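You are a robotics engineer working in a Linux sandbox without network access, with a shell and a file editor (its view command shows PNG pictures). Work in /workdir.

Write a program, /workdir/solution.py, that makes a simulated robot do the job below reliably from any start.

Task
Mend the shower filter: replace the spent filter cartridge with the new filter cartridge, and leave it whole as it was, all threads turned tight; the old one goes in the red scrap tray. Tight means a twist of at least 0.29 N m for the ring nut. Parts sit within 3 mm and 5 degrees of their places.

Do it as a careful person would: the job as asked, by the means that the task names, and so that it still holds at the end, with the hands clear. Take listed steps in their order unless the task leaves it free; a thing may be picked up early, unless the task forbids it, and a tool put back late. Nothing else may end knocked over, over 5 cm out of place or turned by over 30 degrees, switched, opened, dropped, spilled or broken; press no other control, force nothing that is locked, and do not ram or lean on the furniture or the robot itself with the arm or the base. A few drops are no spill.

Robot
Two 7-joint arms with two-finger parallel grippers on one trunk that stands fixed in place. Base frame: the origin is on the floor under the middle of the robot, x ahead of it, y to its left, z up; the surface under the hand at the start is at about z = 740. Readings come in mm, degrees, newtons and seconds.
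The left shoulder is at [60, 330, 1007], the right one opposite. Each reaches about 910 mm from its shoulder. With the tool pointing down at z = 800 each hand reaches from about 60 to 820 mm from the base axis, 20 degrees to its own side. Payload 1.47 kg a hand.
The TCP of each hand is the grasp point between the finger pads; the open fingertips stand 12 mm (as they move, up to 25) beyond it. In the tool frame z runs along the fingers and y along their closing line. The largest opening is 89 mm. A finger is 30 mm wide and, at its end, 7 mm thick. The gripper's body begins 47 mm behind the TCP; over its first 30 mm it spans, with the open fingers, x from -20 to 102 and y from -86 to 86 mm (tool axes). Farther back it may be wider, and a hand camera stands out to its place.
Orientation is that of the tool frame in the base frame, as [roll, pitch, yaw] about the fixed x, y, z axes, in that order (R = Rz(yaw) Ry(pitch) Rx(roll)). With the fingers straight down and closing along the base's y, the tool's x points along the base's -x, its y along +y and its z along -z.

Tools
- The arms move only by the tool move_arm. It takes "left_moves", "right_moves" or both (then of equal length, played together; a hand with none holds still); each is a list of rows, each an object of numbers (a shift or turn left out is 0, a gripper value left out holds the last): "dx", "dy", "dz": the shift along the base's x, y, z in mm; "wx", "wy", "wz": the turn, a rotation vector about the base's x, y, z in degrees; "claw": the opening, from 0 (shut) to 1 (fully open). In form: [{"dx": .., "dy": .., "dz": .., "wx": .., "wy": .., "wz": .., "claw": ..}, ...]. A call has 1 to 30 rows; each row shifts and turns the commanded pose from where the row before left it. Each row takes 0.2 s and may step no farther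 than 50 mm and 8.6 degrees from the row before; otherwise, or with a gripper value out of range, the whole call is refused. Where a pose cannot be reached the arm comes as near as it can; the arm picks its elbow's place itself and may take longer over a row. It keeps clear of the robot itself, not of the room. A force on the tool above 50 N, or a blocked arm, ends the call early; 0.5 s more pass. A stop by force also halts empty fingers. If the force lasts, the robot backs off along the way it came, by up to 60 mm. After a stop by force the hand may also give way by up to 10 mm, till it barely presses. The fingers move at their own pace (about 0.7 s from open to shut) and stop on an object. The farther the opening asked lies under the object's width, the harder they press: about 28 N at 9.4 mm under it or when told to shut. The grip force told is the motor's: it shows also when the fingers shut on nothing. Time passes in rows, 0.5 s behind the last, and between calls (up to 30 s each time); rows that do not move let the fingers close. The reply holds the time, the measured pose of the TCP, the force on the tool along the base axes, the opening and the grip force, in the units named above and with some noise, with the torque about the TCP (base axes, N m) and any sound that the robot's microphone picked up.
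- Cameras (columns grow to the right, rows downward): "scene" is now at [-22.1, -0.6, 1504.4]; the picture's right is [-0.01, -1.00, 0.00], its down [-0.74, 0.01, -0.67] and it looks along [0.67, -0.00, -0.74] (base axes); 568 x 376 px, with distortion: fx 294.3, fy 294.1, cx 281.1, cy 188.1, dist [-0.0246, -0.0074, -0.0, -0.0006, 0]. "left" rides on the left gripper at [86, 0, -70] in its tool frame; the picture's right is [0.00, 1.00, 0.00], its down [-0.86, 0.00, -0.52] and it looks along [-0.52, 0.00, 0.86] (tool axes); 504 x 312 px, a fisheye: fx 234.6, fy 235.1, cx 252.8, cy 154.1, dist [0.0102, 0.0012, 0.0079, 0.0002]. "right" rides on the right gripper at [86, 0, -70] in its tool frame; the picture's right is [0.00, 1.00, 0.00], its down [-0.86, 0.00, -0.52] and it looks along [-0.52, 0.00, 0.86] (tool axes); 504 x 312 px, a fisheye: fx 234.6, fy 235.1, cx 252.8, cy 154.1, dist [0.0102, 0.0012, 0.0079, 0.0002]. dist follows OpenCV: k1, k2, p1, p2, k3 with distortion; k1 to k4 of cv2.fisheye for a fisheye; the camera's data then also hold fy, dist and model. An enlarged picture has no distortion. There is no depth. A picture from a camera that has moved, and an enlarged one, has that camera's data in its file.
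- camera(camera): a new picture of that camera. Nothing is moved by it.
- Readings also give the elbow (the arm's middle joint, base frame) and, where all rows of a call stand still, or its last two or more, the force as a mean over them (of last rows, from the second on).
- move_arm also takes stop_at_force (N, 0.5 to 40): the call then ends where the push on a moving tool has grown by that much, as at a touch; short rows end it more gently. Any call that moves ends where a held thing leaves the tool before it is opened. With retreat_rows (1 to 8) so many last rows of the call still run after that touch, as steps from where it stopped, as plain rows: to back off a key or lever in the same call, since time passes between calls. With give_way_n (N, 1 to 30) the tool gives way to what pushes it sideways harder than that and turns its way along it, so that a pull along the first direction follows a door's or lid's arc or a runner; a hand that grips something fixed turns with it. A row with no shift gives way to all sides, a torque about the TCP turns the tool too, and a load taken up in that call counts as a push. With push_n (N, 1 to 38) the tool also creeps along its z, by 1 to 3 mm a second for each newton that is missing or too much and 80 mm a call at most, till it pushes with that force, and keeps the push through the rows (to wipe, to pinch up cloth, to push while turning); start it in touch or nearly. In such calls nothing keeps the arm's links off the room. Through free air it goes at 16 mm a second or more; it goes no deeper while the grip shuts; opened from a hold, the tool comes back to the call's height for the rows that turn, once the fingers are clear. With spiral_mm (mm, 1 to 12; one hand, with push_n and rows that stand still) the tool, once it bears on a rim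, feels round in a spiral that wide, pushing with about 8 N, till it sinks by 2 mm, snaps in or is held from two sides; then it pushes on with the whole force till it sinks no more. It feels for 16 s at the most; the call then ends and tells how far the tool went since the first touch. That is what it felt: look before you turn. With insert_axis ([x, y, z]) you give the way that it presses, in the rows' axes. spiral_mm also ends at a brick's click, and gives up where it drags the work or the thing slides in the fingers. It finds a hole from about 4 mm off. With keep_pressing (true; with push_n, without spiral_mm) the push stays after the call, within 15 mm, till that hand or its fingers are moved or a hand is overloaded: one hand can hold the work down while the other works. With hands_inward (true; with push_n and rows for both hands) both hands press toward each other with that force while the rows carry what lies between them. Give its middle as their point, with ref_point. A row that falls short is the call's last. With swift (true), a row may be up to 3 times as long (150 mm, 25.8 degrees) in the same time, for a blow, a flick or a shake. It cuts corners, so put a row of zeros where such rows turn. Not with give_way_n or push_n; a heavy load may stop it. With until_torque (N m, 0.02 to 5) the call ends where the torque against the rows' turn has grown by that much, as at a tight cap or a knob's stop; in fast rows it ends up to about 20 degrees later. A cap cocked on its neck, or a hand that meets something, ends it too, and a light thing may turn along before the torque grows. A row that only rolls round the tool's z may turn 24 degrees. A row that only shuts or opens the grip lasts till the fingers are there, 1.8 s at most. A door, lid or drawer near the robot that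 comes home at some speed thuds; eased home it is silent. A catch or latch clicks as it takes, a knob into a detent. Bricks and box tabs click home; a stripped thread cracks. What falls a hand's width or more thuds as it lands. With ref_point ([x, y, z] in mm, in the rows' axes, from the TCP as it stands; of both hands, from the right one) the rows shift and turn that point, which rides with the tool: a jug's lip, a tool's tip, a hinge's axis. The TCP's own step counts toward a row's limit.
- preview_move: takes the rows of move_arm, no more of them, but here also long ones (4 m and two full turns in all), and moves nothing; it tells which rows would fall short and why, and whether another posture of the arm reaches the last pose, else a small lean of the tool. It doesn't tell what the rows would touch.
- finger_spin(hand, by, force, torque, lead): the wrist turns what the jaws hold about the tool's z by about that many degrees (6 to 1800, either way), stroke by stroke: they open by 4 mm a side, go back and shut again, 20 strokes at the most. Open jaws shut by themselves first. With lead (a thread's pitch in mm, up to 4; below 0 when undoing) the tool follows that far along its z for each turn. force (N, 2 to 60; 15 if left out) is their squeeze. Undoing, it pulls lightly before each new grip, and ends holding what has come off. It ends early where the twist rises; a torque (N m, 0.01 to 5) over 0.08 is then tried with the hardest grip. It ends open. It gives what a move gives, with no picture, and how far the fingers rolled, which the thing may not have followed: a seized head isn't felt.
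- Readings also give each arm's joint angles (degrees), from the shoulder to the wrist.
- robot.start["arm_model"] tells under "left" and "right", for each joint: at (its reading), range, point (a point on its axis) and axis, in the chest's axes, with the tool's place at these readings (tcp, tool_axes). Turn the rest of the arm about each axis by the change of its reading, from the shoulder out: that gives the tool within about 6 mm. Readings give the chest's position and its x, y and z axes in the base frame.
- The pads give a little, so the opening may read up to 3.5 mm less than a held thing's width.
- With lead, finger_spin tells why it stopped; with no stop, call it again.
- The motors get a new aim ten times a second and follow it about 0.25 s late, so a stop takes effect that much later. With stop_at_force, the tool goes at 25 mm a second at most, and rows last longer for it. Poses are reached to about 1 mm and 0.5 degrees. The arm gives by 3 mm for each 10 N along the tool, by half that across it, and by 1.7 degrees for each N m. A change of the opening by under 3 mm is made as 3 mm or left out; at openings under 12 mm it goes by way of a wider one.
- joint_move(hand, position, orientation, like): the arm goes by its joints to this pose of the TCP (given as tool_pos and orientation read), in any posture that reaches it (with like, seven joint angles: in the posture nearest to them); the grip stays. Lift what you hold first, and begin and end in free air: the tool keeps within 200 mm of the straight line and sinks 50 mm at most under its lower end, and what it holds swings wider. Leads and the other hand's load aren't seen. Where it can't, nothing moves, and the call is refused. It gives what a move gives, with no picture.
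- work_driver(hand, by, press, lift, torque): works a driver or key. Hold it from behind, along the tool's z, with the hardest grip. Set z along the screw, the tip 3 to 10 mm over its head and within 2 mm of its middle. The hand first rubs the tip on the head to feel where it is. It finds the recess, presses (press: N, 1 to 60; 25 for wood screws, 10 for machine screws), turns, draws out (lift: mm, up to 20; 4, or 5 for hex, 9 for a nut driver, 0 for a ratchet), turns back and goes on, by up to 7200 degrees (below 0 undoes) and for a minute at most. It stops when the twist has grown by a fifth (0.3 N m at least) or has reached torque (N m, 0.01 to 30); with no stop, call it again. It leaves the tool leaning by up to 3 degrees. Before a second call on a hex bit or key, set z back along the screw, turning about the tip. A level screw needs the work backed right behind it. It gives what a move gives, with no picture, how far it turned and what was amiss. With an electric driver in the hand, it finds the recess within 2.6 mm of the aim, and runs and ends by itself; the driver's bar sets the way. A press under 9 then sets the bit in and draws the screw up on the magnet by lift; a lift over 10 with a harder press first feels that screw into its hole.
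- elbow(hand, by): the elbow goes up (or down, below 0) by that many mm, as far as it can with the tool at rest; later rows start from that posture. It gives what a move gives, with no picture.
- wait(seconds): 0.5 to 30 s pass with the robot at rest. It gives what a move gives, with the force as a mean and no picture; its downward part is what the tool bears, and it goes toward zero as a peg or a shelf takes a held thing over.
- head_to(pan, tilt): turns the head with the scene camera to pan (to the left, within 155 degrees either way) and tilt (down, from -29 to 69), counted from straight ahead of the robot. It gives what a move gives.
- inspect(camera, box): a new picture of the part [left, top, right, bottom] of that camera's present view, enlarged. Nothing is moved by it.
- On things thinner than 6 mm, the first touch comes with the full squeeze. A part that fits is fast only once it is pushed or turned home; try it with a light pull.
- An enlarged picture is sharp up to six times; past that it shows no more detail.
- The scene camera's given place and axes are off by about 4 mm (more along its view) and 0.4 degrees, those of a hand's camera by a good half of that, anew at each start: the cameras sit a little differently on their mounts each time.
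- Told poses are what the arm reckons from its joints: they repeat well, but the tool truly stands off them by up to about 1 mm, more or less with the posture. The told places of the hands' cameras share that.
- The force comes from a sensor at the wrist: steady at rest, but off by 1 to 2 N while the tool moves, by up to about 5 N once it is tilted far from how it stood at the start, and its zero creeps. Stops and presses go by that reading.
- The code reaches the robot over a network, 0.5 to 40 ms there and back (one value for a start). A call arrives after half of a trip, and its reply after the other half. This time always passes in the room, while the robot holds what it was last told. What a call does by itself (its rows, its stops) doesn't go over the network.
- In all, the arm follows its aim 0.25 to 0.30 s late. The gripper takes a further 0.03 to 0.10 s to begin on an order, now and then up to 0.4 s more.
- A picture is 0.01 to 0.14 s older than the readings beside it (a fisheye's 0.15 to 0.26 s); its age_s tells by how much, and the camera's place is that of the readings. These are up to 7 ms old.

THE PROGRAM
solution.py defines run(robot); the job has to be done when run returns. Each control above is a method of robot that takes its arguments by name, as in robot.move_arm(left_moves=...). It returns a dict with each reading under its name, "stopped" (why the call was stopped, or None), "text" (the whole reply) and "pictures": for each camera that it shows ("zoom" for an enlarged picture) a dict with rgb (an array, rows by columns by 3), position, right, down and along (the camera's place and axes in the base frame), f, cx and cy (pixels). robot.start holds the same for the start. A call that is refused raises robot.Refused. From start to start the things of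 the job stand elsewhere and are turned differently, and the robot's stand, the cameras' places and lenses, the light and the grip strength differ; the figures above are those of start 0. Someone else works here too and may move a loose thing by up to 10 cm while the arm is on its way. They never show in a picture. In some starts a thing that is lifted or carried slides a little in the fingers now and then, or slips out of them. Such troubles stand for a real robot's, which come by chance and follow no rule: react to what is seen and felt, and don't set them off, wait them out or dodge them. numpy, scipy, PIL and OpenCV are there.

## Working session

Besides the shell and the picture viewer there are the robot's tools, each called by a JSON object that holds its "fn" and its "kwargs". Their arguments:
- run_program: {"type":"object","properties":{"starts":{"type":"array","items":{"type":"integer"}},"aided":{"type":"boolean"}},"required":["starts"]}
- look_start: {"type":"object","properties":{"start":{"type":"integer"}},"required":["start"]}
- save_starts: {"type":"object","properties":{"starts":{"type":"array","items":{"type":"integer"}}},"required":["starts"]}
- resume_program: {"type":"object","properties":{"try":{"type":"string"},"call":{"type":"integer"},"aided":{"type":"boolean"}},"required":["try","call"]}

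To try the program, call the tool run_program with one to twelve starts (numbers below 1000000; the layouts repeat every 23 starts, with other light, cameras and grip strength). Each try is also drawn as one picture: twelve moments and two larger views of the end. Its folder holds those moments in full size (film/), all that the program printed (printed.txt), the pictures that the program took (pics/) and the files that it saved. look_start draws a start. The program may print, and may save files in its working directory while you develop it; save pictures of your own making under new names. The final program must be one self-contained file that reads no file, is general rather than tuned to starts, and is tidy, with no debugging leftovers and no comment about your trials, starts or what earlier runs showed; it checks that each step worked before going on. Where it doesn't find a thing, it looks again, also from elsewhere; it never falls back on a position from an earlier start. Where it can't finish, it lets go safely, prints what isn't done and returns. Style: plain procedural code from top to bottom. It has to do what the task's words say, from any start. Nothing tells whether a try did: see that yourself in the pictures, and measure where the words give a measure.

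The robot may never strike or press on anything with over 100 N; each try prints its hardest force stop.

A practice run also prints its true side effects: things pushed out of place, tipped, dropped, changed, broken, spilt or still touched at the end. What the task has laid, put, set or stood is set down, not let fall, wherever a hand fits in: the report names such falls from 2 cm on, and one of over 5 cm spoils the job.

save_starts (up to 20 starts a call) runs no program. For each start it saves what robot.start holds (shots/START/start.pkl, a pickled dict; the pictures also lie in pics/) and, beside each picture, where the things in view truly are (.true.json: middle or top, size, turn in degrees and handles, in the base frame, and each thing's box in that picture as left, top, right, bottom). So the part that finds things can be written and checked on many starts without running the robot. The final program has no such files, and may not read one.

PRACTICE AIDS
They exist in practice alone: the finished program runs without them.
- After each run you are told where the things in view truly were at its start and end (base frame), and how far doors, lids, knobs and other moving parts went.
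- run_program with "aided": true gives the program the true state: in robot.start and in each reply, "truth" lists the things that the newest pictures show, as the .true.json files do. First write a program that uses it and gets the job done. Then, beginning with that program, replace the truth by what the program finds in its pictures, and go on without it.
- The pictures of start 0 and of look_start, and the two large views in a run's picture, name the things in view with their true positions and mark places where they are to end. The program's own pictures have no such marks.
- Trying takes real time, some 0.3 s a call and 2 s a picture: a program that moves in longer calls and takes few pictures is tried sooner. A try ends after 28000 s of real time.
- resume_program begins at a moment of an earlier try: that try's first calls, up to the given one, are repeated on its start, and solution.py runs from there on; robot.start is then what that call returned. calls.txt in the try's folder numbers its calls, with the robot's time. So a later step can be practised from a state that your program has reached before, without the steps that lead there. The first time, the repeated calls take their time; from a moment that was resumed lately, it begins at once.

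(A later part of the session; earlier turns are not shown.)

```bash
cd /workdir && cat src/d_look.py; cat dev/build.py
```

```text
# ---------------------------------------------------------------- looking

def camera_frame(job, camera):
    return (np.zeros(3), np.eye(3)) if camera == 'scene' else read_frame(job, camera)


def camera_mounts(job):
    """Each camera's place, axes and lens: the scene camera's in the base frame, the others' in the tool frame."""
    mounts = {}
    for camera, pic in job['reply']['pictures'].items():
        place, axes = camera_frame(job, camera)
        mounts[camera] = dict(eye=(pic['position'] - place) @ axes, f=pic['f'], centre=np.array([pic['cx'], pic['cy']]),
                              axes=axes.T @ np.column_stack([pic['right'], pic['down'], pic['along']]),
                              size=np.array(pic['rgb'].shape[1::-1]), error=np.zeros(3), gain=white_balance(pic['rgb']))
    return mounts


def zoom(job, camera, point, radius):
    """An enlarged picture of what lies within that radius of the point. Its scale is in pixels to the mm there."""
    mount, (place, axes) = job['mounts'][camera], camera_frame(job, camera)
    d = ((point - place) @ axes - mount['eye']) @ mount['axes']
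    angle = np.arctan2(np.hypot(*d[:2]), d[2])
    pixel = mount['centre'] + mount['f'] * unit(d[:2]) * (np.tan(angle) if camera == 'scene' else angle)
    half = np.clip(mount['f'] * radius / np.linalg.norm(d), 30, mount['size'][1] / 2 - 2)
    pixel = np.clip(pixel, half, mount['size'] - half - 1)
    box = np.r_[pixel - half, pixel + half].astype(int).tolist()
    pic = job['robot'].inspect(camera=camera, box=box)['pictures']['zoom']
    return dict(rgb=cv2.GaussianBlur(np.asarray(pic['rgb'], np.float32), (0, 0), 0.8) * mount['gain'],
                f=pic['f'], centre=np.array([pic['cx'], pic['cy']]), scale=pic['f'] / np.linalg.norm(d),
                eye=pic['position'] + axes @ mount['error'],
                axes=np.column_stack([pic['right'], pic['down'], pic['along']]))


def measure(job, camera, name, foot, axis, reach=(9, 9), give=(0.15, 0.15)):
    """Measures a part that is about where it is thought to be. Returns its foot and axis, or None if it is not there.
    The dome's bands do not show from its end, so such a view changes nothing."""
    size = np.hypot(PARTS[name]['radius'], PARTS[name]['height'] / 2)
    pic = zoom(job, camera, middle_of(name, foot, axis), size + max(reach) / 2 + 10)
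    if name == 'dome' and np.linalg.norm(np.cross(pic['eye'] - foot, axis)) < 60:
        return foot, axis
    seen, foot, axis = recognise(pic, name, foot, axis, reach, give)
    if seen < 0.27:
        return None
    return right_way_round(pic, name, foot, axis) if job['parts'][name]['at'] == 'table' else (foot, axis)


def note_part(job, name, foot, axis):
    """Notes a part's pose, and whether that is on the filter, in the tray or on the table."""
    middle, at = middle_of(name, foot, axis), 'table'
    if np.linalg.norm((middle - job['filter'])[:2]) < 25 and middle[2] > job['filter'][2] + 40:
        at = 'filter'
    elif len(job['rim']) and cv2.pointPolygonTest(np.float32(job['rim'][:, :2]), middle[:2].tolist(), True) > 12:
        at = 'tray'
    job['parts'][name] = dict(at=at, foot=foot, axis=axis)


def look_at(job, hand, name):
    part = job['parts'][name]
    found = measure(job, hand, name, part['foot'], part['axis'])
    if not found:
        part['at'] = 'lost'
        raise RuntimeError(f"the {PARTS[name]['label']} is not where it was")
    note_part(job, name, *found)


def hover_over(job, hand, point, height):
    """Brings the empty hand to where its camera sees the point well. Returns False if that is out of reach."""
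    pose = np.r_[point[:2], job['filter'][2] + height, twisted(hand, point, 50), 15]
    pose[:3] -= level(pose[3]) * 0.6 * max(height - 180, 0)
    if spare_reach(hand, pose) < 20:
        return False
    approach(job, hand, pose)
    return True


def nearer_hand(point):
    return 'left' if point[1] > 0 else 'right'


def scene_pictures(job):
    park_both(job)
    return [zoom(job, 'scene', np.array([640.0, y, TABLE_GUESS]), 290) for y in (-200, 200)]


def seat_of(job, name):
    return job['filter'] + UP * PARTS[name]['seat']


def place_filter(job, place):
    job['filter'] = place
    for name in ('old', 'strainer', 'dome', 'nut'):
        job['parts'][name] = dict(at='filter', foot=seat_of(job, name), axis=UP)


def find_filter(job):
    """Finds the filter by its green, brown and blue one above the other."""
    pics = scene_pictures(job)
    stacked = np.prod([cv2.GaussianBlur(top_view(pics, name, TABLE_GUESS + height), (0, 0), 4)
                       for name, height in (('strainer', 125), ('old', 95), ('nut', 45))], 0)
    if stacked.max() < 0.005:
        raise RuntimeError('the filter was not found')
    place_filter(job, np.r_[GRID.reshape(-1, 2)[stacked.argmax()], TABLE_GUESS])
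    map_clutter(job, pics)


def measure_filter(job):
    """Measures the strainer from several sides. That gives the filter's place and each camera's error."""
    rough, equations, values = job['filter'], [], []
    by_scene = measure(job, 'scene', 'strainer', seat_of(job, 'strainer'), UP, (30, 30), None)
    for hand in sorted(SIDE, key=lambda hand: SIDE[hand] * rough[1]):
        for twist, lean in ((25, 40), (45, 15), (85, 30), (50, 35)):
            pose = np.r_[job['filter'] + UP * 195, twisted(hand, job['filter'], twist), lean]
            if spare_reach(hand, pose) > 12:
                approach(job, hand, pose)
                found = measure(job, hand, 'strainer', seat_of(job, 'strainer'), UP, (9, 9) if values else (27, 27), None)
                if found:
                    turned = -read_frame(job, hand)[1]
                    equations.append(np.hstack([np.eye(3), turned * (hand == 'left'), turned * (hand == 'right')]))
                    values.append(found[0] - UP * PARTS['strainer']['seat'])
                    place_filter(job, values[-1])
    if len(values) < 3:
        raise RuntimeError('the filter could not be measured')
    small_errors = 0.12 * np.eye(9)[3:]
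    solution = np.linalg.lstsq(np.vstack([*equations, small_errors]), np.r_[np.ravel(values), np.zeros(6)], rcond=None)[0]
    place_filter(job, solution[:3])
    job['mounts']['left']['error'] += solution[3:6]
    job['mounts']['right']['error'] += solution[6:]
    if by_scene:
        off, ray = seat_of(job, 'strainer') - by_scene[0], unit(by_scene[0] - job['mounts']['scene']['eye'])
        job['mounts']['scene']['error'] += off - ray * (off @ ray)


def disc(radius):
    return cv2.getStructuringElement(cv2.MORPH_ELLIPSE, (2 * radius + 1, 2 * radius + 1))


def find_tray(job, pics):
    """Finds the red tray, which stands where it shows both at the table's height and at that of its rim."""
    table = job['filter'][2]
    red = np.minimum(top_view(pics, 'tray', table), top_view(pics, 'tray', table + 24))
    filled = cv2.blur(red, (41, 41))
    if filled.max() < 0.3:
        raise RuntimeError('the scrap tray was not found')
    near = np.linalg.norm(GRID - GRID.reshape(-1, 2)[filled.argmax()], axis=-1) < 115
    corners = cv2.boxPoints(cv2.minAreaRect(np.float32(GRID[near & (cv2.medianBlur(red, 3) > 0.5)])))
    rim = np.linspace(corners, np.roll(corners, -1, 0), 10, endpoint=False, axis=1).reshape(-1, 2)
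    job['tray'] = np.r_[corners.mean(0), table + 4]
    job['rim'] = np.array([(*point, 6, table + 27) for point in rim])


def map_clutter(job, pics):
    """Notes the big things that cover the table in every picture, but for the tray and the filter, as tall posts."""
    covered = top_view(pics, 'other', job['filter'][2]) > 0.5
    covered &= np.linalg.norm(GRID - job['filter'][:2], axis=-1) > 75
    covered = cv2.morphologyEx(cv2.medianBlur(covered.astype(np.uint8), 9), cv2.MORPH_OPEN, disc(14))
    job['open'] = job['open'] | (cv2.erode(covered, disc(5)) == 0)
    outlines = cv2.findContours(np.uint8(~job['open']), cv2.RETR_EXTERNAL, cv2.CHAIN_APPROX_NONE)[0]
    job['clutter'] = np.array([(*GRID[row, column], 15, job['filter'][2] + 280)
                               for line in outlines for column, row in line[::7, 0]]).reshape(-1, 4)


def colour_peaks(job, pics, name):
    """The few points on the open table at which the part's colour shows most."""
    height = job['filter'][2] + 22
    strength = cv2.GaussianBlur(top_view(pics, name, height) * job['open'], (0, 0), 4)
    peaks = []
    while len(peaks) < 7 and strength.max() > 0.02:
        peaks.append(np.r_[GRID.reshape(-1, 2)[strength.argmax()], height])
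        strength[np.linalg.norm(GRID - peaks[-1][:2], axis=-1) < 45] = 0
    return peaks


def identify(job, pic, name, hint):
    """Tries the ways in which a part may rest near the line of sight to the hint. Returns the best as fit does.
    Where a part that stands and one that lies would look alike, it is taken to stand."""
    part, table, eye = PARTS[name], job['filter'][2], pic['eye']
    colours, shifts, half = part_colours(pic, name), shift_grid((48, 48), 3.0, np.eye(3)), part['height'] / 2
    standing = [(UP, half), (UP, part['seat'] + half)] + [(-UP, half)] * (name == 'nut')
    lying = [(level(heading), part['radius']) for heading in np.arange(0.0, 360, 15)]
    fits = []
    for ways, give, bonus in ((standing, 0.001, 0.05), (lying, 0.1, 0)):
        matches = []
        for axis, height in ways:
            middle = eye + (hint - eye) * (table + height - eye[2]) / (hint[2] - eye[2])
            matches.append(match(pic, colours, name, middle - axis * half, axis, shifts, 2.0))
        for _, *start in sorted(matches, key=lambda found: -found[0])[:3]:
            seen, foot, axis = fit(pic, colours, name, *start, (give, give))
            fits.append((seen + bonus - 0.2 * ramp(abs(tilt_of(axis) - tilt_of(start[1])), 6, 20), seen, foot, axis))
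    _, seen, foot, axis = max(fits, key=lambda found: found[0])
    lowest, ray = body_of(name, foot, axis)[:, 2].min(), foot - eye
    on_filter = np.linalg.norm((foot - job['filter'])[:2]) < 30 and lowest > table + part['seat'] / 2
    shift = ray * (table + part['seat'] * on_filter - lowest) / ray[2]
    if not on_filter:
        foot, axis = right_way_round(pic, name, foot, axis)
    return seen, foot + shift, axis


def search(job, camera, pics, name):
    """Looks closely at where a part was last, at its seat and where its colour shows. Returns whether it was found."""
    part, finds = job['parts'][name], []
    last = middle_of(name, part['foot'], part['axis'])
    hints = [last]
    if part['at'] == 'lost':
        hints = [np.r_[last[:2], job['filter'][2] + 22], middle_of(name, seat_of(job, name), UP)]
    for hint in hints + colour_peaks(job, pics, name):
        seen, foot, axis = identify(job, zoom(job, camera, hint, 95), name, hint)
        unmoved = np.linalg.norm(middle_of(name, foot, axis) - last) < 8 and abs(axis @ part['axis']) > 0.9
        if seen > 0.34:
            finds.append((seen, part['foot'], part['axis']) if unmoved else (seen, foot, axis))
            if seen > 0.65 or unmoved and name != 'dome':
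                break
    if finds:
        note_part(job, name, *max(finds, key=lambda found: found[0])[1:])
    return bool(finds)


def find_part(job, pics, name):
    """Finds a loose part with the scene camera or, if it is hidden from that, with the hands' cameras."""
    part = job['parts'][name]
    park_both(job)
    if search(job, 'scene', pics, name):
        return
    part['at'] = 'lost'
    for point in (part['foot'], job['filter'] + [60, 0, 0]):
        for hand in SIDE:
            if hover_over(job, hand, point, 280):
                wide = zoom(job, hand, np.r_[point[:2], job['filter'][2]], 300)
                if search(job, hand, [wide], name):
                    return
    raise RuntimeError(f"the {PARTS[name]['label']} was not found")


def take_stock(job):
    """Finds the tray, the clutter and every part that is not on the filter."""
    pics = scene_pictures(job)
    find_tray(job, pics)
    map_clutter(job, pics)
    for name in PARTS:
        if job['parts'][name]['at'] != 'filter':
            find_part(job, pics, name)
            if job['parts'][name]['at'] == 'filter':
                hover_over(job, nearer_hand(job['filter']), job['filter'], 180)
                look_at(job, nearer_hand(job['filter']), name)
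"""build.py final | build.py dev [extra code or file] [run call]"""
import sys, os, glob, pickle, base64, zlib, ast
os.chdir('/workdir')
s = ''.join(open(f).read() for f in sorted(glob.glob('src/*.py')))
print(len(s.split('\n')), 'lines')
if sys.argv[1] != 'final':
    extra = sys.argv[2] if len(sys.argv) > 2 else ''
    if extra.endswith('.py'): extra = open('dev/'+extra).read()
    snap = None
    if len(sys.argv) > 3:
        snaps = pickle.load(open('runs/%s/snaps.pkl' % sys.argv[3], 'rb'))
        snap = int(sys.argv[4]), base64.b64encode(zlib.compress(pickle.dumps(snaps[int(sys.argv[4])]))).decode()
    s += '\nEXTRA = %r\nSNAP = %r\n' % (extra, snap) + open('dev/wrap.py').read()
ast.parse(s); open('solution.py', 'w').write(s)
```

```bash
cd /workdir && cat dev/wrap.py; ls runs/033_start5; head -c 5000 runs/033_start5/log.txt
```

```text
# ---- practice wrapper
import sys, traceback, pickle, time, base64, copy, zlib
np.set_printoptions(precision=1, suppress=True, linewidth=200)
NAMES = dict(old='spent filter cartridge', new='new filter cartridge', strainer='strainer ring', dome='clear filter dome', nut='ring nut')
D = dict(truth={}, recs=[], n=0, last={}, job=None, calls=0, snaps={}, slips=0, slip=None, seen=0)
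SLIP = dict(p=0, most=0, names=NAMES)
def _note(r):
    t = r.get('truth') or []
    t = t['things'] if isinstance(t, dict) else t
    D['last'] = {x['name']: x for x in t}
    D['truth'].update(D['last'])
def _vs(name, foot, axis):
    t = D['last'].get(NAMES[name])
    if not t: return ''
    return '| true %s tilt %s' % (t['centre'], t['tilt']) + ('' if foot is None else ' err %s' % (middle_of(name, foot, axis)-t['centre']))
class Spy:
    def __init__(s, robot): s.r = robot; s.start = robot.start; s.Refused = robot.Refused
    def inspect(s, **k):
        D['calls'] += 1
        r = s.r.inspect(**k); _note(r); D['n'] += 1
        job = D['job']; cam = k['camera']
        D['recs'].append(dict(n=D['n'], camera=cam, truth=D['last'], t=job['reply']['time_s'], error=job['mounts'][cam]['error'].copy(), gain=job['mounts'][cam]['gain'], point=D['point'],
            frame=None if cam == 'scene' else read_frame(job, cam), width=None if cam == 'scene' else read_width(job, cam), held=job['held'] and dict(job['held']),
            parts={k: dict(v) for k, v in job['parts'].items()}, filter=job['filter'].copy()))
        return r
    def move_arm(s, **k):
        h = 'left' if 'left_moves' in k else 'right'; rows = k[h+'_moves']; job = D['job']
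        if D['slip'] is not None and job['held'] and len(k) == 1 and len(rows) > 6:
            i = int(D['slip']*(len(rows)-4)); D['slip'] = None; D['slips'] += 1; w = job['held']['width']
            rows = [dict(x) for x in rows[:i+3]]; rows[i]['claw'] = (w+10)/89
            s.r.move_arm(**{h+'_moves': rows}); D['calls'] += 1
            k = {h+'_moves': [{'claw': (w-14)/89}, {'dz': 0}]}; print('   MADE SLIP')
        D['calls'] += 1
        r = s.r.move_arm(**k)
        extra = [l for l in r['text'].split('\n') if not l.startswith(('left_','right_','time_s','chest','head pan','left joints','right joints','stops so far')) and 'as was asked' not in l]
        if extra: print('      t=%.0f'%r['time_s'], h, r[h+'_tool_pos'], 'F', r[h+'_wrist_force'], [e[:110] for e in extra])
        return r
    def __getattr__(s, k):
        f = getattr(s.r, k)
        def g(**kw):
            r = f(**kw); D['calls'] += 1
            if r['stopped']: print('      ', k, r['stopped'])
            return r
        return g
_mounts, _zoom = camera_mounts, zoom
def camera_mounts(job):
    D['job'] = job
    return _mounts(job)
def zoom(job, camera, point, radius):
    D['point'] = point
    return _zoom(job, camera, point, radius)
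def _logged(f, show=lambda *a: ''):
    def g(job, *a, **k):
        print('%s t=%.0f' % (f.__name__, job['reply']['time_s']), show(job, *a))
        return f(job, *a, **k)
    return g
pick_up = _logged(pick_up, lambda job, n, h, p, hold: f'{n} {h} {p} twist {twist_of(h,p):.0f} hold {hold}')
lower = _logged(lower, lambda job, h, p, s: f'{p} twist {twist_of(h,p):.0f} now {read_pose(job,h)} held {job["held"]["foot"]} {job["held"]["rider"]}')
let_go = _logged(let_go, lambda job, h: f'{read_pose(job,h)}')
put_aside = _logged(put_aside)
unscrew = _logged(unscrew, lambda job, h, a, b: f'{h} {a:.0f} {b:.0f}')
screw_on = _logged(screw_on, lambda job, h, a, b: f'{h} {a:.0f} {b:.0f}')
nip_up = _logged(nip_up, lambda job, *a: f"{job['parts']['nut']['foot']}")
_sd = set_down
def set_down(job, *a):
    if D['slips'] < SLIP['most'] and job['held']['name'] in SLIP['names'] and D['rng'].random() < SLIP['p']: D['slip'] = SLIP.get('at', D['rng'].random())
    try: return _sd(job, *a)
    finally: D['slip'] = None
_rt = read_twist
def read_twist(job, hand):
    v = _rt(job, hand); print('   twist %.2f at %.1f' % (v, read_pose(job, hand)[3])); return v
_measure, _recognise, _identify, _stock = measure, recognise, identify, take_stock
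def recognise(*a):
    out = _recognise(*a); D['seen'] = out[0]; return out
def measure(job, hand, name, foot, axis, *a, **k):
    out = _measure(job, hand, name, foot, axis, *a, **k)
    D['recs'][-1].update(name=name, foot=foot, axis=axis, out=out, args=a)
    print('   #%d %s %s seen %.2f' % (D['n'], hand[0], name, D['seen']), 'None' if out is None else '%s tilt %.1f moved %s' % (out[0], tilt_of(out[1]), out[0]-foot), _vs(name, *(out or (None, None))))
    return out
def identify(job, pic, name, hint):
    out = _identify(job, pic, name, hint); D['recs'][-1].update(ident=name, hint=hint, out=out[1:], seen=out[0])
    print('   #%d %s ident %s at %s seen %.2f %s tilt %.0f head %.0f' % (D['n'], D['recs'][-1]['camera'][0], name, hint.round(), out[0], out[1], tilt_of(out[2]), heading_of(out[2])), _vs(name, *out[1:]))
    return out
def take_stock(job):
    D['snaps'][D['calls']] = copy.deepcopy({k: v for k, v in job.items() if k not in ('robot', 'reply')})
    print('== stock call %d t=%.0f' % (D['calls'], job['reply']['time_s']), job['thread'])
    _stock(job); print('   tray', job['tray'], D['truth'].get('scrap', {}).get('top', ''), {k: v['at'] for k, v in job['parts'].items()})
_mf = measure_filter
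def measure_filter(job):
    print('rough filter', job['filter']); _mf(job)
    print('filter', job['filter'], 'errors', *[job['mounts'][c]['error'] for c in ('left', 'right', 'scene')])
_work = work
def work(job):
    D['rng'] = np.random.default_rng(int(abs(job['reply']['left_tool_pos'][0])*10)+SLIP.get('seed', 0))
    return _work(job)
exec(EXTRA)
_run = run
def run(robot):
    out = sys.stdout; sys.stdout = open('log.txt', 'w'); t0 = time.process_time()
    _note(robot.start)
    try:
        if SNAP:
            D['calls'] = SNAP[0]
            D['job'] = job = dict(pickle.loads(zlib.decompress(base64.b64decode(SNAP[1]))), robot=Spy(robot), reply=robot.start); job.setdefault('open', False); job.setdefault('rim', np.zeros((0, 4)))
            work(job); report(job)
        else: _run(Spy(robot))
    except BaseException as e: traceback.print_exc(file=sys.stdout); print('EXC', repr(e), file=out)
    pickle.dump(D['recs'], open('recs.pkl', 'wb')); pickle.dump(D['snaps'], open('snaps.pkl', 'wb'))
    sys.stdout.close(); sys.stdout = out
    for line in open('log.txt'):
        if line.startswith(('Setback', 'Done', 'Not done', '   MADE')): print(line.strip()[:100])
    print('END t=%.0f cpu=%.0f made slips=%d' % (D['job']['reply']['time_s'], time.process_time()-t0, D['slips']))
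calls.txt
film
film.png
log.txt
pics
printed.txt
recs.pkl
snaps.pkl
solution.py
rough filter [642.   3. 740.]
   #3 s strainer seen 0.88 [658.    3.7 852.8] tilt 0.0 moved [16.   0.7 -2.2] | true [658.0, 0.0, 862.0] tilt 0 err [-0.   3.7 -2.2]
   #4 r strainer seen 0.94 [654.   -3.1 856.5] tilt 0.0 moved [12.  -6.1  1.5] | true [658.0, 0.0, 862.0] tilt 0 err [-4.  -3.1  1.5]
   #5 r strainer seen 0.87 [654.3  -1.7 858.3] tilt 0.0 moved [0.3 1.4 1.8] | true [658.0, 0.0, 862.0] tilt 0 err [-3.7 -1.7  3.3]
   #6 r strainer seen 0.82 [654.1   2.  857.7] tilt 0.0 moved [-0.1  3.7 -0.6] | true [658.0, 0.0, 862.0] tilt 0 err [-3.9  2.   2.7]
   #7 r strainer seen 0.96 [653.1  -1.1 857. ] tilt 0.0 moved [-1.  -3.1 -0.8] | true [658.0, 0.0, 862.0] tilt 0 err [-4.9 -1.1  2. ]
   #8 l strainer seen 0.97 [652.    1.  857.1] tilt 0.0 moved [-1.1  2.1  0.1] | true [658.0, 0.0, 862.0] tilt 0 err [-6.   1.   2.1]
   #9 l strainer seen 0.87 [653.6  -0.6 859. ] tilt 0.0 moved [ 1.7 -1.7  1.9] | true [658.0, 0.0, 862.0] tilt 0 err [-4.4 -0.6  4. ]
   #10 l strainer seen 0.79 [654.   -4.9 858.4] tilt 0.0 moved [ 0.3 -4.3 -0.6] | true [658.0, 0.0, 862.0] tilt 0 err [-4.  -4.9  3.4]
      t=52 left [632.4, 11.8, 1040.9] F [1.0, 0.1, 0.1] ['left hand out of reach, approached as far as the arm can: row 1 (row 1: joint 4 at its end (1 is at the should']
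Setback: the left hand did not get there (out of reach).
      t=53 left [630.6, 10.7, 1040.5] F [1.0, 0.0, 0.2] ['left hand out of reach, approached as far as the arm can: row 1 (row 1: joint 4 at its end (1 is at the should']
Setback: the left hand did not get there (out of reach).
      t=53 left [629.8, 11.7, 1041.9] F [0.9, 0.0, 0.5] ['left hand out of reach, approached as far as the arm can: row 1 (row 1: joint 4 at its end (1 is at the should']
Setback: the left hand did not get there (out of reach).
      t=54 left [628.7, 11.7, 1041.8] F [0.8, 0.0, 0.3] ['left hand out of reach, approached as far as the arm can: row 1 (row 1: joint 4 at its end (1 is at the should']
Setback: the left hand did not get there (out of reach).
      t=55 left [627.5, 12.6, 1041.8] F [0.6, -0.1, 0.5] ['left hand out of reach, approached as far as the arm can: row 1 (row 1: joint 4 at its end (1 is at the should']
Setback: the left hand did not get there (out of reach).
      t=56 left [626.4, 12.3, 1041.9] F [0.5, 0.1, 0.4] ['left hand out of reach, approached as far as the arm can: row 1 (row 1: joint 4 at its end (1 is at the should']
Setback: the left hand did not get there (out of reach).
      t=56 left [625.3, 13.2, 1043.1] F [0.5, 0.2, -0.2] ['left hand out of reach, approached as far as the arm can: row 1 (row 1: joint 4 at its end (1 is at the should']
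Setback: the left hand did not get there (out of reach).
      t=57 left [625.2, 13.1, 1042.7] F [0.7, 0.1, -0.2] ['left hand out of reach, approached as far as the arm can: row 1 (row 1: joint 4 at its end (1 is at the should']
Setback: the left hand did not get there (out of reach).
      t=58 left [624.0, 12.9, 1042.6] F [0.8, -0.1, 0.0] ['left hand out of reach, approached as far as the arm can: row 1 (row 1: joint 4 at its end (1 is at the should']
Setback: the left hand did not get there (out of reach).
      t=59 left [623.3, 13.7, 1043.7] F [0.8, 0.0, 0.1] ['left hand out of reach, approached as far as the arm can: row 1 (row 1: joint 4 at its end (1 is at the should']
Setback: the left hand did not get there (out of reach).
      t=59 left [623.3, 13.7, 1043.6] F [0.8, -0.1, 0.3] ['left hand out of reach, approached as far as the arm can: row 1 (row 1: joint 4 at its end (1 is at the should']
Setback: the left hand did not get there (out of reach).
      t=60 left [622.2, 13.7, 1043.6] F [0.6, -0.2, 0.1] ['left hand out of reach, approached as far as the arm can: row 1 (row 1: joint 4 at its end (1 is at the should']
Setback: the left hand did not get there (out of reach).
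      t=61 left [621.3, 14.1, 1043.7] F [0.7, 0.1, 0.5] ['left hand out of reach, approached as far as the arm can: row 1 (row 1: joint 4 at its end (1 is at the should']
Setback: the left hand did not get there (out of reach).
      t=62 left [621.2, 13.9, 1043.8] F [0.7, 0.1, 0.5] ['left hand out of reach, approached as far as the arm can: row 1 (row 1: joint 4 at its end (1 is at the should']
Setback: the left hand did not get there (out of reach).
      t=62 left [620.1, 14.8, 1043.7] F [0.5, 0.2, 0.4] ['left hand out of reach, approached as far as the arm can: row 1 (row 1: joint 4 at its end (1 is at the should']
Setback: the left hand did not get there (out of reach).
      t=63 left [619.0, 14.7, 1044.9] F [0.8, 0.0, 0.3] ['left hand out of reach, approached as far as the arm can: row 1 (row 1: joint 4 at its end (1 is at the should']
Setback: the left hand did not get there (out of reach).
      t=64 left [618.4, 15.3, 1044.9] F [0.1, -0.3, 0.3] ['left hand out of reach, approached as far as the arm can: row 1 (row 1: joint 4 at its end (1 is at the should']
Setback: the left hand did not get there (out of reach).
      t=65 left [
```

```bash
cd /workdir && head -c 3500 runs/033_start5/calls.txt; echo; cat runs/033_start5/printed.txt | tail -3; grep -n "" runs/033_start5/log.txt | sed -n 60,70p | cut -c1-250
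```

```text
1 2.7 s joint_move
2 5.2 s joint_move
3 5.2 s inspect
4 5.3 s inspect
5 5.3 s inspect
6 7.5 s joint_move
7 13.0 s move_arm
8 13.0 s inspect
9 15.0 s move_arm
10 15.0 s inspect
11 19.3 s move_arm
12 19.3 s inspect
13 23.0 s move_arm
14 25.6 s joint_move
15 31.3 s move_arm
16 31.3 s inspect
17 34.7 s move_arm
18 36.9 s joint_move
19 38.8 s joint_move
20 44.6 s move_arm
21 44.6 s inspect
22 46.5 s move_arm
23 46.6 s inspect
24 50.8 s move_arm
25 50.8 s inspect
26 51.8 s move_arm
27 52.6 s move_arm
28 53.3 s move_arm
29 54.1 s move_arm
30 54.9 s move_arm
31 55.6 s move_arm
32 56.4 s move_arm
33 57.1 s move_arm
34 57.9 s move_arm
35 58.6 s move_arm
36 59.4 s move_arm
37 60.1 s move_arm
38 60.9 s move_arm
39 61.7 s move_arm
40 62.4 s move_arm
41 63.2 s move_arm
42 64.1 s move_arm
43 64.8 s move_arm
44 65.6 s move_arm
45 66.3 s move_arm
46 67.1 s move_arm
47 67.9 s move_arm
48 68.7 s move_arm
49 69.5 s move_arm
50 70.2 s move_arm
51 71.2 s move_arm
52 71.9 s move_arm
53 72.7 s move_arm
54 73.4 s move_arm
55 74.2 s move_arm
56 74.9 s move_arm
57 75.7 s move_arm
58 76.5 s move_arm
59 77.2 s move_arm
60 78.0 s move_arm
61 78.7 s move_arm
62 79.5 s move_arm
63 80.2 s move_arm
64 81.0 s move_arm
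65 81.8 s move_arm
66 82.6 s move_arm
67 83.4 s move_arm
68 84.1 s move_arm
69 84.9 s move_arm
70 85.6 s move_arm
71 86.4 s move_arm
72 87.1 s move_arm
73 87.9 s move_arm
74 88.7 s move_arm
75 89.4 s move_arm
76 90.1 s move_arm
77 90.9 s move_arm
78 91.7 s move_arm
79 92.4 s move_arm
80 93.2 s move_arm
81 93.9 s move_arm
82 94.7 s move_arm
83 95.4 s move_arm
84 96.2 s move_arm
85 96.9 s move_arm
86 97.7 s move_arm
87 98.5 s move_arm
88 99.3 s move_arm
89 100.0 s move_arm
90 100.8 s move_arm
91 101.6 s move_arm
92 102.3 s move_arm
93 103.1 s move_arm
94 103.8 s move_arm
95 104.6 s move_arm
96 105.3 s move_arm
97 106.1 s move_arm
98 106.9 s move_arm
99 107.6 s move_arm
100 108.4 s move_arm
101 109.1 s move_arm
102 109.9 s move_arm
103 110.6 s move_arm
104 111.4 s move_arm
105 112.1 s move_arm

Setback: the left hand did not get there (out of reach).
Not done: the new cartridge is not in its place; the spent cartridge is not in the scrap tray.
END t=112 cpu=1 made slips=0
60:      t=71 left [612.5, 16.0, 1046.7] F [-0.7, 0.3, -0.4] ['left hand out of reach, approached as far as the arm can: row 1 (row 1: joint 4 at its end (1 is at the should']
61:Setback: the left hand did not get there (out of reach).
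62:      t=72 left [611.9, 16.2, 1046.8] F [0.8, -0.3, 0.2] ['left hand out of reach, approached as far as the arm can: row 1 (row 1: joint 4 at its end (1 is at the should']
63:Setback: the left hand did not get there (out of reach).
64:      t=73 left [611.7, 16.2, 1048.2] F [0.6, -0.1, 0.2] ['left hand out of reach, approached as far as the arm can: row 1 (row 1: joint 4 at its end (1 is at the should']
65:Setback: the left hand did not get there (out of reach).
66:      t=73 left [610.9, 16.4, 1048.1] F [0.7, -0.3, 0.1] ['left hand out of reach, approached as far as the arm can: row 1 (row 1: joint 4 at its end (1 is at the should']
67:Setback: the left hand did not get there (out of reach).
68:      t=74 left [609.9, 16.2, 1047.8] F [0.3, -0.3, 0.3] ['left hand out of reach, approached as far as the arm can: row 1 (row 1: joint 4 at its end (1 is at the should']
69:Setback: the left hand did not get there (out of reach).
70:      t=75 left [610.1, 17.0, 1048.1] F [0.1, -0.3, 0.4] ['left hand out of reach, approached as far as the arm can: row 1 (row 1: joint 4 at its end (1 is at the should']
```

View /workdir/runs/033_start5/film.png

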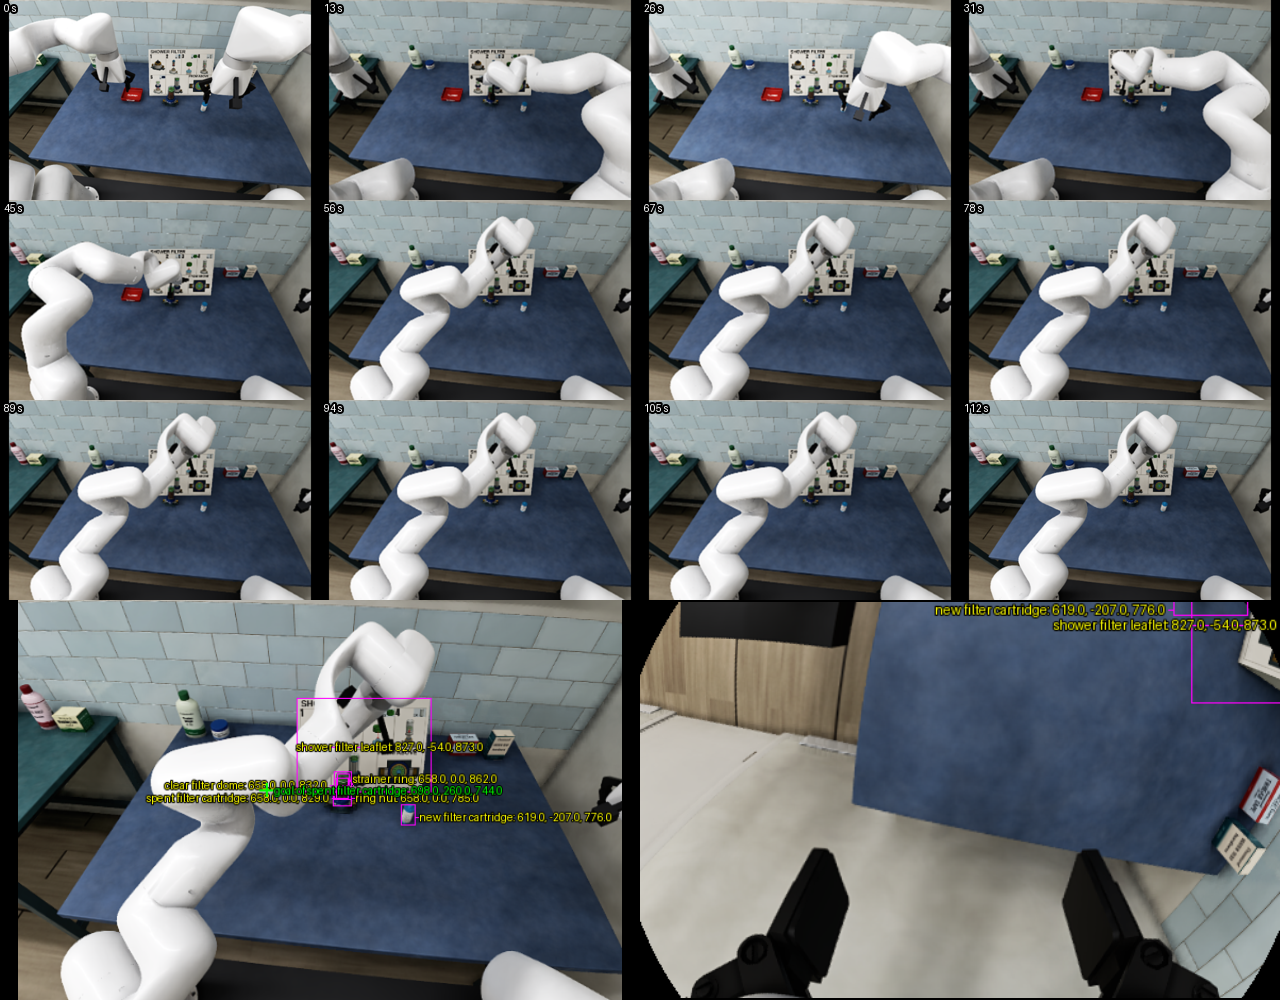

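```bash
cd /workdir && grep -n "MADE\|Setback" runs/033_start17/log.txt | cut -c1-120; n=$(grep -n "MADE" runs/033_start17/log.txt | tail -1 | cut -d: -f1); sed -n "$((n-6)),$((n+50))p" runs/033_start17/log.txt | cut -c1-230
```

```text
26:   MADE SLIP
27:Setback: the clear dome slipped out of the fingers.
87:Setback: the strainer ring is not where it was.
111:   MADE SLIP
112:Setback: the clear dome slipped out of the fingers.
122:   MADE SLIP
123:Setback: the clear dome slipped out of the fingers.
149:   MADE SLIP
150:Setback: the clear dome slipped out of the fingers.
160:   MADE SLIP
173:Setback: the clear dome did not go down.
188:Setback: the clear dome did not go down.
191:Setback: the right hand did not get there (out of reach).
195:Setback: the right hand did not get there (out of reach).
198:Setback: the right hand did not get there (out of reach).
201:Setback: the right hand did not get there (out of reach).
   #126 s ident nut at [553. -64. 749.] seen 0.79 [553.6 -64.  758.3] tilt 180 head 6 | true [553.0, -64.0, 749.0] tilt 180 err [0.6 0.  0.3]
   tray [700.5 261.  744.3] [698.0, 260.0, 744.0] {'old': 'tray', 'new': 'filter', 'strainer': 'filter', 'dome': 'table', 'nut': 'table'}
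pick_up t=800 dome right [ 602.  -315.2  772.4   22.4   45. ] twist 339 hold 54
   #127 r dome seen 0.84 [ 660.4 -291.7  765.4] tilt 91.6 moved [-0.3 -0.8  1.1] | true [618.0, -309.0, 763.0] tilt 92 err [-0.6 -0.5  1.1]
   #128 r dome seen 0.84 [ 660.4 -291.7  765.4] tilt 91.6 moved [0. 0. 0.] | true [618.0, -309.0, 763.0] tilt 92 err [-0.6 -0.5  1.1]
   #129 r dome seen 0.84 [ 660.1 -291.4  781.4] tilt 91.6 moved [0. 0. 0.] | true [618.0, -309.0, 779.0] tilt 92 err [-0.8 -0.1  1.1]
   MADE SLIP
   #130 r dome seen 0.84 [ 470.4 -200.5  760.9] tilt 0.1 moved [0. 0. 0.] | true [479.0, -185.0, 787.0] tilt 0 err [ -8.7 -15.5  20.4]
lower t=836 [ 474.7 -191.7  803.2 -299.4  -46.8] twist 318 now [ 475.2 -192.2  823.8   60.3  -46.7] held [-39.3  -0.   50. ] False
   #131 r dome seen 0.84 [ 471.1 -200.5  760.9] tilt 0.2 moved [0. 0. 0.] | true [480.0, -185.0, 787.0] tilt 0 err [ -8.9 -15.7  20.4]
lower t=844 [ 474.7 -191.7  803.2 -299.4  -46.8] twist 318 now [ 474.8 -191.6  823.9   60.6  -46.7] held [-39.3  -0.   50. ] False
   #132 r dome seen 0.84 [ 469.  -199.5  760.8] tilt 0.1 moved [0. 0. 0.] | true [478.0, -184.0, 787.0] tilt 0 err [ -8.9 -15.5  20.3]
lower t=853 [ 476.2 -191.7  803.2 -299.4  -46.8] twist 318 now [ 476.6 -191.5  824.    60.6  -46.6] held [-39.3  -0.   50. ] False
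   #133 r dome seen 0.84 [ 472.3 -200.6  761.1] tilt 0.1 moved [0. 0. 0.] | true [481.0, -185.0, 787.0] tilt 0 err [ -8.6 -15.5  20.6]
lower t=861 [ 473.2 -191.7  803.2 -299.4  -46.8] twist 318 now [ 473.6 -191.1  823.8   60.6  -46.5] held [-39.3  -0.   50. ] False
   #134 r dome seen 0.84 [ 468.3 -200.5  760.8] tilt 0.4 moved [0. 0. 0.] | true [477.0, -185.0, 787.0] tilt 0 err [ -8.6 -15.8  20.3]
lower t=870 [ 474.7 -190.2  803.2 -299.4  -46.8] twist 318 now [ 474.5 -190.4  823.9   60.6  -47. ] held [-39.3  -0.   50. ] False
   #135 r dome seen 0.84 [ 470.5 -197.9  760.7] tilt 0.4 moved [0. 0. 0.] | true [480.0, -182.0, 787.0] tilt 0 err [ -9.4 -16.2  20.2]
lower t=878 [ 474.7 -193.2  803.2 -299.4  -46.8] twist 318 now [ 474.4 -192.6  823.7   60.8  -46.6] held [-39.3  -0.   50. ] False
Setback: the clear dome did not go down.
put_aside t=884 
   #136 r dome seen 0.84 [ 470.5 -200.8  761.1] tilt 0.4 moved [0. 0. 0.] | true [479.0, -185.0, 787.0] tilt 1 err [ -8.8 -15.5  20.6]
   #137 r dome seen 0.84 [ 471.7 -199.2  760.8] tilt 0.3 moved [0. 0. 0.] | true [478.0, -182.0, 787.0] tilt 0 err [ -6.4 -17.4  20.3]
lower t=889 [ 473.2 -191.   803.2 -289.4  -46.8] twist 308 now [ 473.3 -190.8  823.8   70.8  -46.7] held [-39.3  -0.   50. ] False
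   #138 r dome seen 0.84 [ 469.9 -200.6  760.7] tilt 0.3 moved [0. 0. 0.] | true [476.0, -183.0, 787.0] tilt 0 err [ -5.9 -17.8  20.2]
lower t=898 [ 473.2 -191.   803.2 -289.4  -46.8] twist 308 now [ 473.4 -190.7  823.8   70.4  -46.7] held [-39.3  -0.   50. ] False
   #139 r dome seen 0.84 [ 470.4 -199.1  760.7] tilt 0.4 moved [0. 0. 0.] | true [477.0, -182.0, 787.0] tilt 0 err [ -6.3 -17.3  20.2]
lower t=906 [ 474.7 -191.   803.2 -289.4  -46.8] twist 308 now [ 474.7 -191.   823.8   70.6  -46.7] held [-39.3  -0.   50. ] False
   #140 r dome seen 0.84 [ 471.8 -201.1  761. ] tilt 0.2 moved [0. 0. 0.] | true [478.0, -184.0, 787.0] tilt 0 err [ -6.1 -17.   20.5]
lower t=914 [ 471.7 -191.   803.2 -289.4  -46.8] twist 308 now [ 471.7 -190.5  823.8   70.5  -46.6] held [-39.3  -0.   50. ] False
   #141 r dome seen 0.84 [ 469.1 -199.3  761. ] tilt 0.2 moved [0. 0. 0.] | true [475.0, -182.0, 787.0] tilt 0 err [ -5.8 -17.3  20.5]
lower t=923 [ 473.2 -189.5  803.2 -289.4  -46.8] twist 308 now [ 473.4 -189.3  823.9   71.1  -46.8] held [-39.3  -0.   50. ] False
   #142 r dome seen 0.84 [ 470.  -198.3  761.1] tilt 0.2 moved [0. 0. 0.] | true [476.0, -181.0, 787.0] tilt 1 err [ -6.  -17.1  20.6]
lower t=932 [ 473.2 -192.5  803.2 -289.4  -46.8] twist 308 now [ 473.2 -192.   823.7   70.6  -46.5] held [-39.3  -0.   50. ] False
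Setback: the clear dome did not go down.
put_aside t=937 
      t=944 right [488.5, 71.4, 823.9] F [-0.8, -2.0, 6.5] ['right hand out of reach, approached as far as the arm can: row 22 (row 22: the arm is stretched; short by 10.0']
Setback: the right hand did not get there (out of reach).
put_aside t=944 
let_go t=947 [ 488.2   71.8  824.  -264.3  -47.1]
      t=950 right [486.9, 69.2, 867.8] F [-0.2, -0.6, 0.8] ['right hand out of reach, approached as far as the arm can: row 4 (row 4: the arm is stretched; short by 15.0 m']
Setback: the right hand did not get there (out of reach).
== stock call 629 t=950 free
      t=950 right [486.8, 68.5, 881.9] F [0.0, -0.5, 0.5] ['right hand out of reach, approached as far as the arm can: row 2 (row 2: the arm is stretched; short by 15.0 m']
Setback: the right hand did not get there (out of reach).
== stock call 630 t=950 free
      t=951 right [485.4, 67.5, 891.3] F [-0.4, 0.2, 0.9] ['right hand out of reach, approached as far as the arm can: row 1 (row 1: the arm is stretched; short by 7.0 mm']
Setback: the right hand did not get there (out of reach).
== stock call 631 t=951 free
   #145 s ident old at [701. 260. 780.] seen 0.78 [706.1 262.  740.3] tilt 0 head -91 | true [700.0, 260.0, 780.0] tilt 0 err [ 6.1  2.  -3.7]
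   #146 s ident dome at [489.  62. 808.] seen 0.83 [487.6  80.2 740.3] tilt 0 head 107 | true [487.0, 80.0, 786.0] tilt 0 err [0.6 0.2 0.8]
   #147 s ident nut at [553. -64. 749.] seen 0.79 [553.6 -64.  758.3] tilt 180 head -1 | true [553.0, -64.0, 749.0] tilt 180 err [0.6 0.  0.3]
   tray [700.5 261.  744.3] [698.0, 260.0, 744.0] {'old': 'tray', 'new': 'filter', 'strainer': 'filter', 'dome': 'table', 'nut': 'table'}
pick_up t=961 dome left [480.   78.5 805.4  12.7  35. ] twist 44 hold 54
   #148 l dome seen 0.97 [488.4  80.1 739.9] tilt 0.0 moved [ 0.8 -0.1 -0.4] | true [487.0, 80.0, 786.0] tilt 0 err [1.4 0.1 0.4]
   #149 l dome seen 0.72 [488.3  79.6 740. ] tilt 0.0 moved [-0.1 -0.5  0.1] | true [487.0, 80.0, 786.0] tilt 0 err [ 1.3 -0.4  0.5]
   #150 l dome seen 0.80 [488.7  78.9 758.1] tilt 0.1 moved [-0.2 -0.5 -0.1] | true [488.0, 79.0, 805.0] tilt 0 err [ 0.7 -0.2 -0.4]
```

```bash
cd /workdir && grep -n "MADE\|Setback\|pick_up\|tray \[" runs/033_start7/log.txt | cut -c1-150 | head -70
```

```text
13:   tray [751.5 109.5 744.2] [748.0, 110.0, 744.0] {'old': 'filter', 'new': 'table', 'strainer': 'filter', 'dome': 'filter', 'nut': 'filter'}
18:   tray [751.5 109.5 744.2] [748.0, 110.0, 744.0] {'old': 'filter', 'new': 'table', 'strainer': 'filter', 'dome': 'filter', 'nut': 'filter'}
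19:pick_up t=442 dome right [ 701.2 -146.3  851.3  -27.5   35. ] twist 43 hold 54
34:   tray [751.5 109.5 744.2] [748.0, 110.0, 744.0] {'old': 'filter', 'new': 'table', 'strainer': 'filter', 'dome': 'table', 'nut': 'table'}
35:pick_up t=498 strainer right [ 700.7 -145.9  888.4  -27.5   35. ] twist 43 hold 20.5
39:   MADE SLIP
40:Setback: the strainer ring slipped out of the fingers.
49:   tray [751.5 109.5 744.2] [748.0, 110.0, 744.0] {'old': 'filter', 'new': 'table', 'strainer': 'table', 'dome': 'table', 'nut': 'table'}
50:pick_up t=524 old right [ 699.  -145.1  845.5  -27.5   45. ] twist 44 hold 42
54:   MADE SLIP
55:Setback: the spent cartridge slipped out of the fingers.
64:   tray [751.5 109.5 744.2] [748.0, 110.0, 744.0] {'old': 'table', 'new': 'table', 'strainer': 'table', 'dome': 'table', 'nut': 'table'}
65:pick_up t=561 new right [812.6 -81.9 804.5 -25.3  45. ] twist 44 hold 54
68:Setback: the new cartridge is not where it was.
75:   tray [751.5 109.5 744.2] [748.0, 110.0, 744.0] {'old': 'table', 'new': 'table', 'strainer': 'table', 'dome': 'table', 'nut': 'table'}
76:pick_up t=589 new right [815.3 -81.2 804.5 -15.2  45. ] twist 33 hold 54
79:Setback: the new cartridge is not where it was.
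86:   tray [751.5 109.5 744.2] [748.0, 110.0, 744.0] {'old': 'table', 'new': 'table', 'strainer': 'table', 'dome': 'table', 'nut': 'table'}
87:pick_up t=616 new right [817.4 -81.6 806.5 -15.2  35. ] twist 33 hold 54
91:   MADE SLIP
92:Setback: the new cartridge slipped out of the fingers.
101:   tray [751.5 109.5 744.2] [748.0, 110.0, 744.0] {'old': 'table', 'new': 'table', 'strainer': 'table', 'dome': 'table', 'nut': 'table'}
102:pick_up t=654 old left [783.  -61.1 770.3 122.  -50. ] twist 150 hold 25
106:   MADE SLIP
107:Setback: the spent cartridge slipped out of the fingers.
122:   tray [751.5 109.5 744.2] [748.0, 111.0, 744.0] {'old': 'table', 'new': 'table', 'strainer': 'table', 'dome': 'table', 'nut': 'table'}
123:pick_up t=696 old right [ 753.8 -106.   771.6  316.6   38. ] twist 61 hold 25
125:Setback: the fingers met something on their way to the spent cartridge.
132:   tray [751.5 109.5 744.2] [748.0, 111.0, 744.0] {'old': 'table', 'new': 'table', 'strainer': 'table', 'dome': 'table', 'nut': 'table'}
133:pick_up t=729 old right [ 752.1 -105.4  770.9  136.6  -45. ] twist 241 hold 25
135:Setback: the fingers met something on their way to the spent cartridge.
142:   tray [751.5 109.5 744.2] [748.0, 111.0, 744.0] {'old': 'table', 'new': 'table', 'strainer': 'table', 'dome': 'table', 'nut': 'table'}
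143:pick_up t=761 old right [ 762.3 -113.2  770.5  -28.4   12. ] twist 46 hold 42
147:Setback: the spent cartridge slipped out of the fingers.
154:   tray [751.5 109.5 744.2] [748.0, 111.0, 744.0] {'old': 'table', 'new': 'table', 'strainer': 'table', 'dome': 'table', 'nut': 'table'}
155:pick_up t=796 old right [ 773.3 -121.3  771.6  -16.8   38. ] twist 33 hold 54
157:Setback: the fingers met something on their way to the spent cartridge.
164:   tray [751.5 109.5 744.2] [748.0, 111.0, 744.0] {'old': 'table', 'new': 'table', 'strainer': 'table', 'dome': 'table', 'nut': 'table'}
165:pick_up t=822 old right [ 772.1 -121.2  771.6  -16.8   38. ] twist 33 hold 54
167:Setback: the fingers met something on their way to the spent cartridge.
174:   tray [751.5 109.5 744.2] [748.0, 111.0, 744.0] {'old': 'table', 'new': 'table', 'strainer': 'table', 'dome': 'table', 'nut': 'table'}
175:pick_up t=848 old right [ 772.6 -121.4  771.1  -16.8   38. ] twist 33 hold 54
177:Setback: the fingers met something on their way to the spent cartridge.
184:   tray [751.5 109.5 744.2] [748.0, 111.0, 744.0] {'old': 'table', 'new': 'table', 'strainer': 'table', 'dome': 'table', 'nut': 'table'}
185:pick_up t=874 old right [ 772.1 -121.2  771.5  -16.8   38. ] twist 33 hold 54
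187:Setback: the fingers met something on their way to the spent cartridge.
194:   tray [751.5 109.5 744.2] [748.0, 111.0, 744.0] {'old': 'table', 'new': 'table', 'strainer': 'table', 'dome': 'table', 'nut': 'table'}
195:pick_up t=899 old right [ 772.2 -121.3  771.3  -16.8   38. ] twist 33 hold 54
197:Setback: the fingers met something on their way to the spent cartridge.
204:   tray [751.5 109.5 744.2] [748.0, 111.0, 744.0] {'old': 'table', 'new': 'table', 'strainer': 'table', 'dome': 'table', 'nut': 'table'}
205:pick_up t=925 old right [ 772.2 -121.3  771.2  -16.7   38. ] twist 33 hold 54
207:Setback: the fingers met something on their way to the spent cartridge.
214:   tray [751.5 109.5 744.2] [748.0, 111.0, 744.0] {'old': 'table', 'new': 'table', 'strainer': 'table', 'dome': 'table', 'nut': 'table'}
215:pick_up t=950 old right [ 772.5 -121.4  771.2  -16.7   38. ] twist 33 hold 54
217:Setback: the fingers met something on their way to the spent cartridge.
224:   tray [751.5 109.5 744.2] [748.0, 111.0, 744.0] {'old': 'table', 'new': 'table', 'strainer': 'table', 'dome': 'table', 'nut': 'table'}
225:pick_up t=976 old right [ 772.4 -121.2  771.2  -16.7   38. ] twist 33 hold 54
227:Setback: the fingers met something on their way to the spent cartridge.
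234:   tray [751.5 109.5 744.2] [748.0, 111.0, 744.0] {'old': 'table', 'new': 'table', 'strainer': 'table', 'dome': 'table', 'nut': 'table'}
235:pick_up t=1002 old right [ 772.  -121.2  771.4  -16.7   38. ] twist 33 hold 54
237:Setback: the fingers met something on their way to the spent cartridge.
244:   tray [751.5 109.5 744.2] [748.0, 111.0, 744.0] {'old': 'table', 'new': 'table', 'strainer': 'table', 'dome': 'table', 'nut': 'table'}
245:pick_up t=1028 old right [ 759.9 -107.2  771.   133.4  -45. ] twist 244 hold 25
249:   MADE SLIP
250:Setback: the spent cartridge slipped out of the fingers.
257:   tray [751.5 109.5 744.2] [748.0, 111.0, 744.0] {'old': 'table', 'new': 'table', 'strainer': 'table', 'dome': 'table', 'nut': 'table'}
258:pick_up t=1073 old right [ 562.7 -183.9  771.  -100.3  -45. ] twist 117 hold 42
272:   tray [751.5 109.5 744.2] [748.0, 111.0, 744.0] {'old': 'tray', 'new': 'table', 'strainer': 'table', 'dome': 'table', 'nut': 'table'}
273:pick_up t=1118 new right [ 743.    29.6  771.6 -179.9  -38. ] twist 208 hold 42
289:Setback: the new cartridge did not go down.
```

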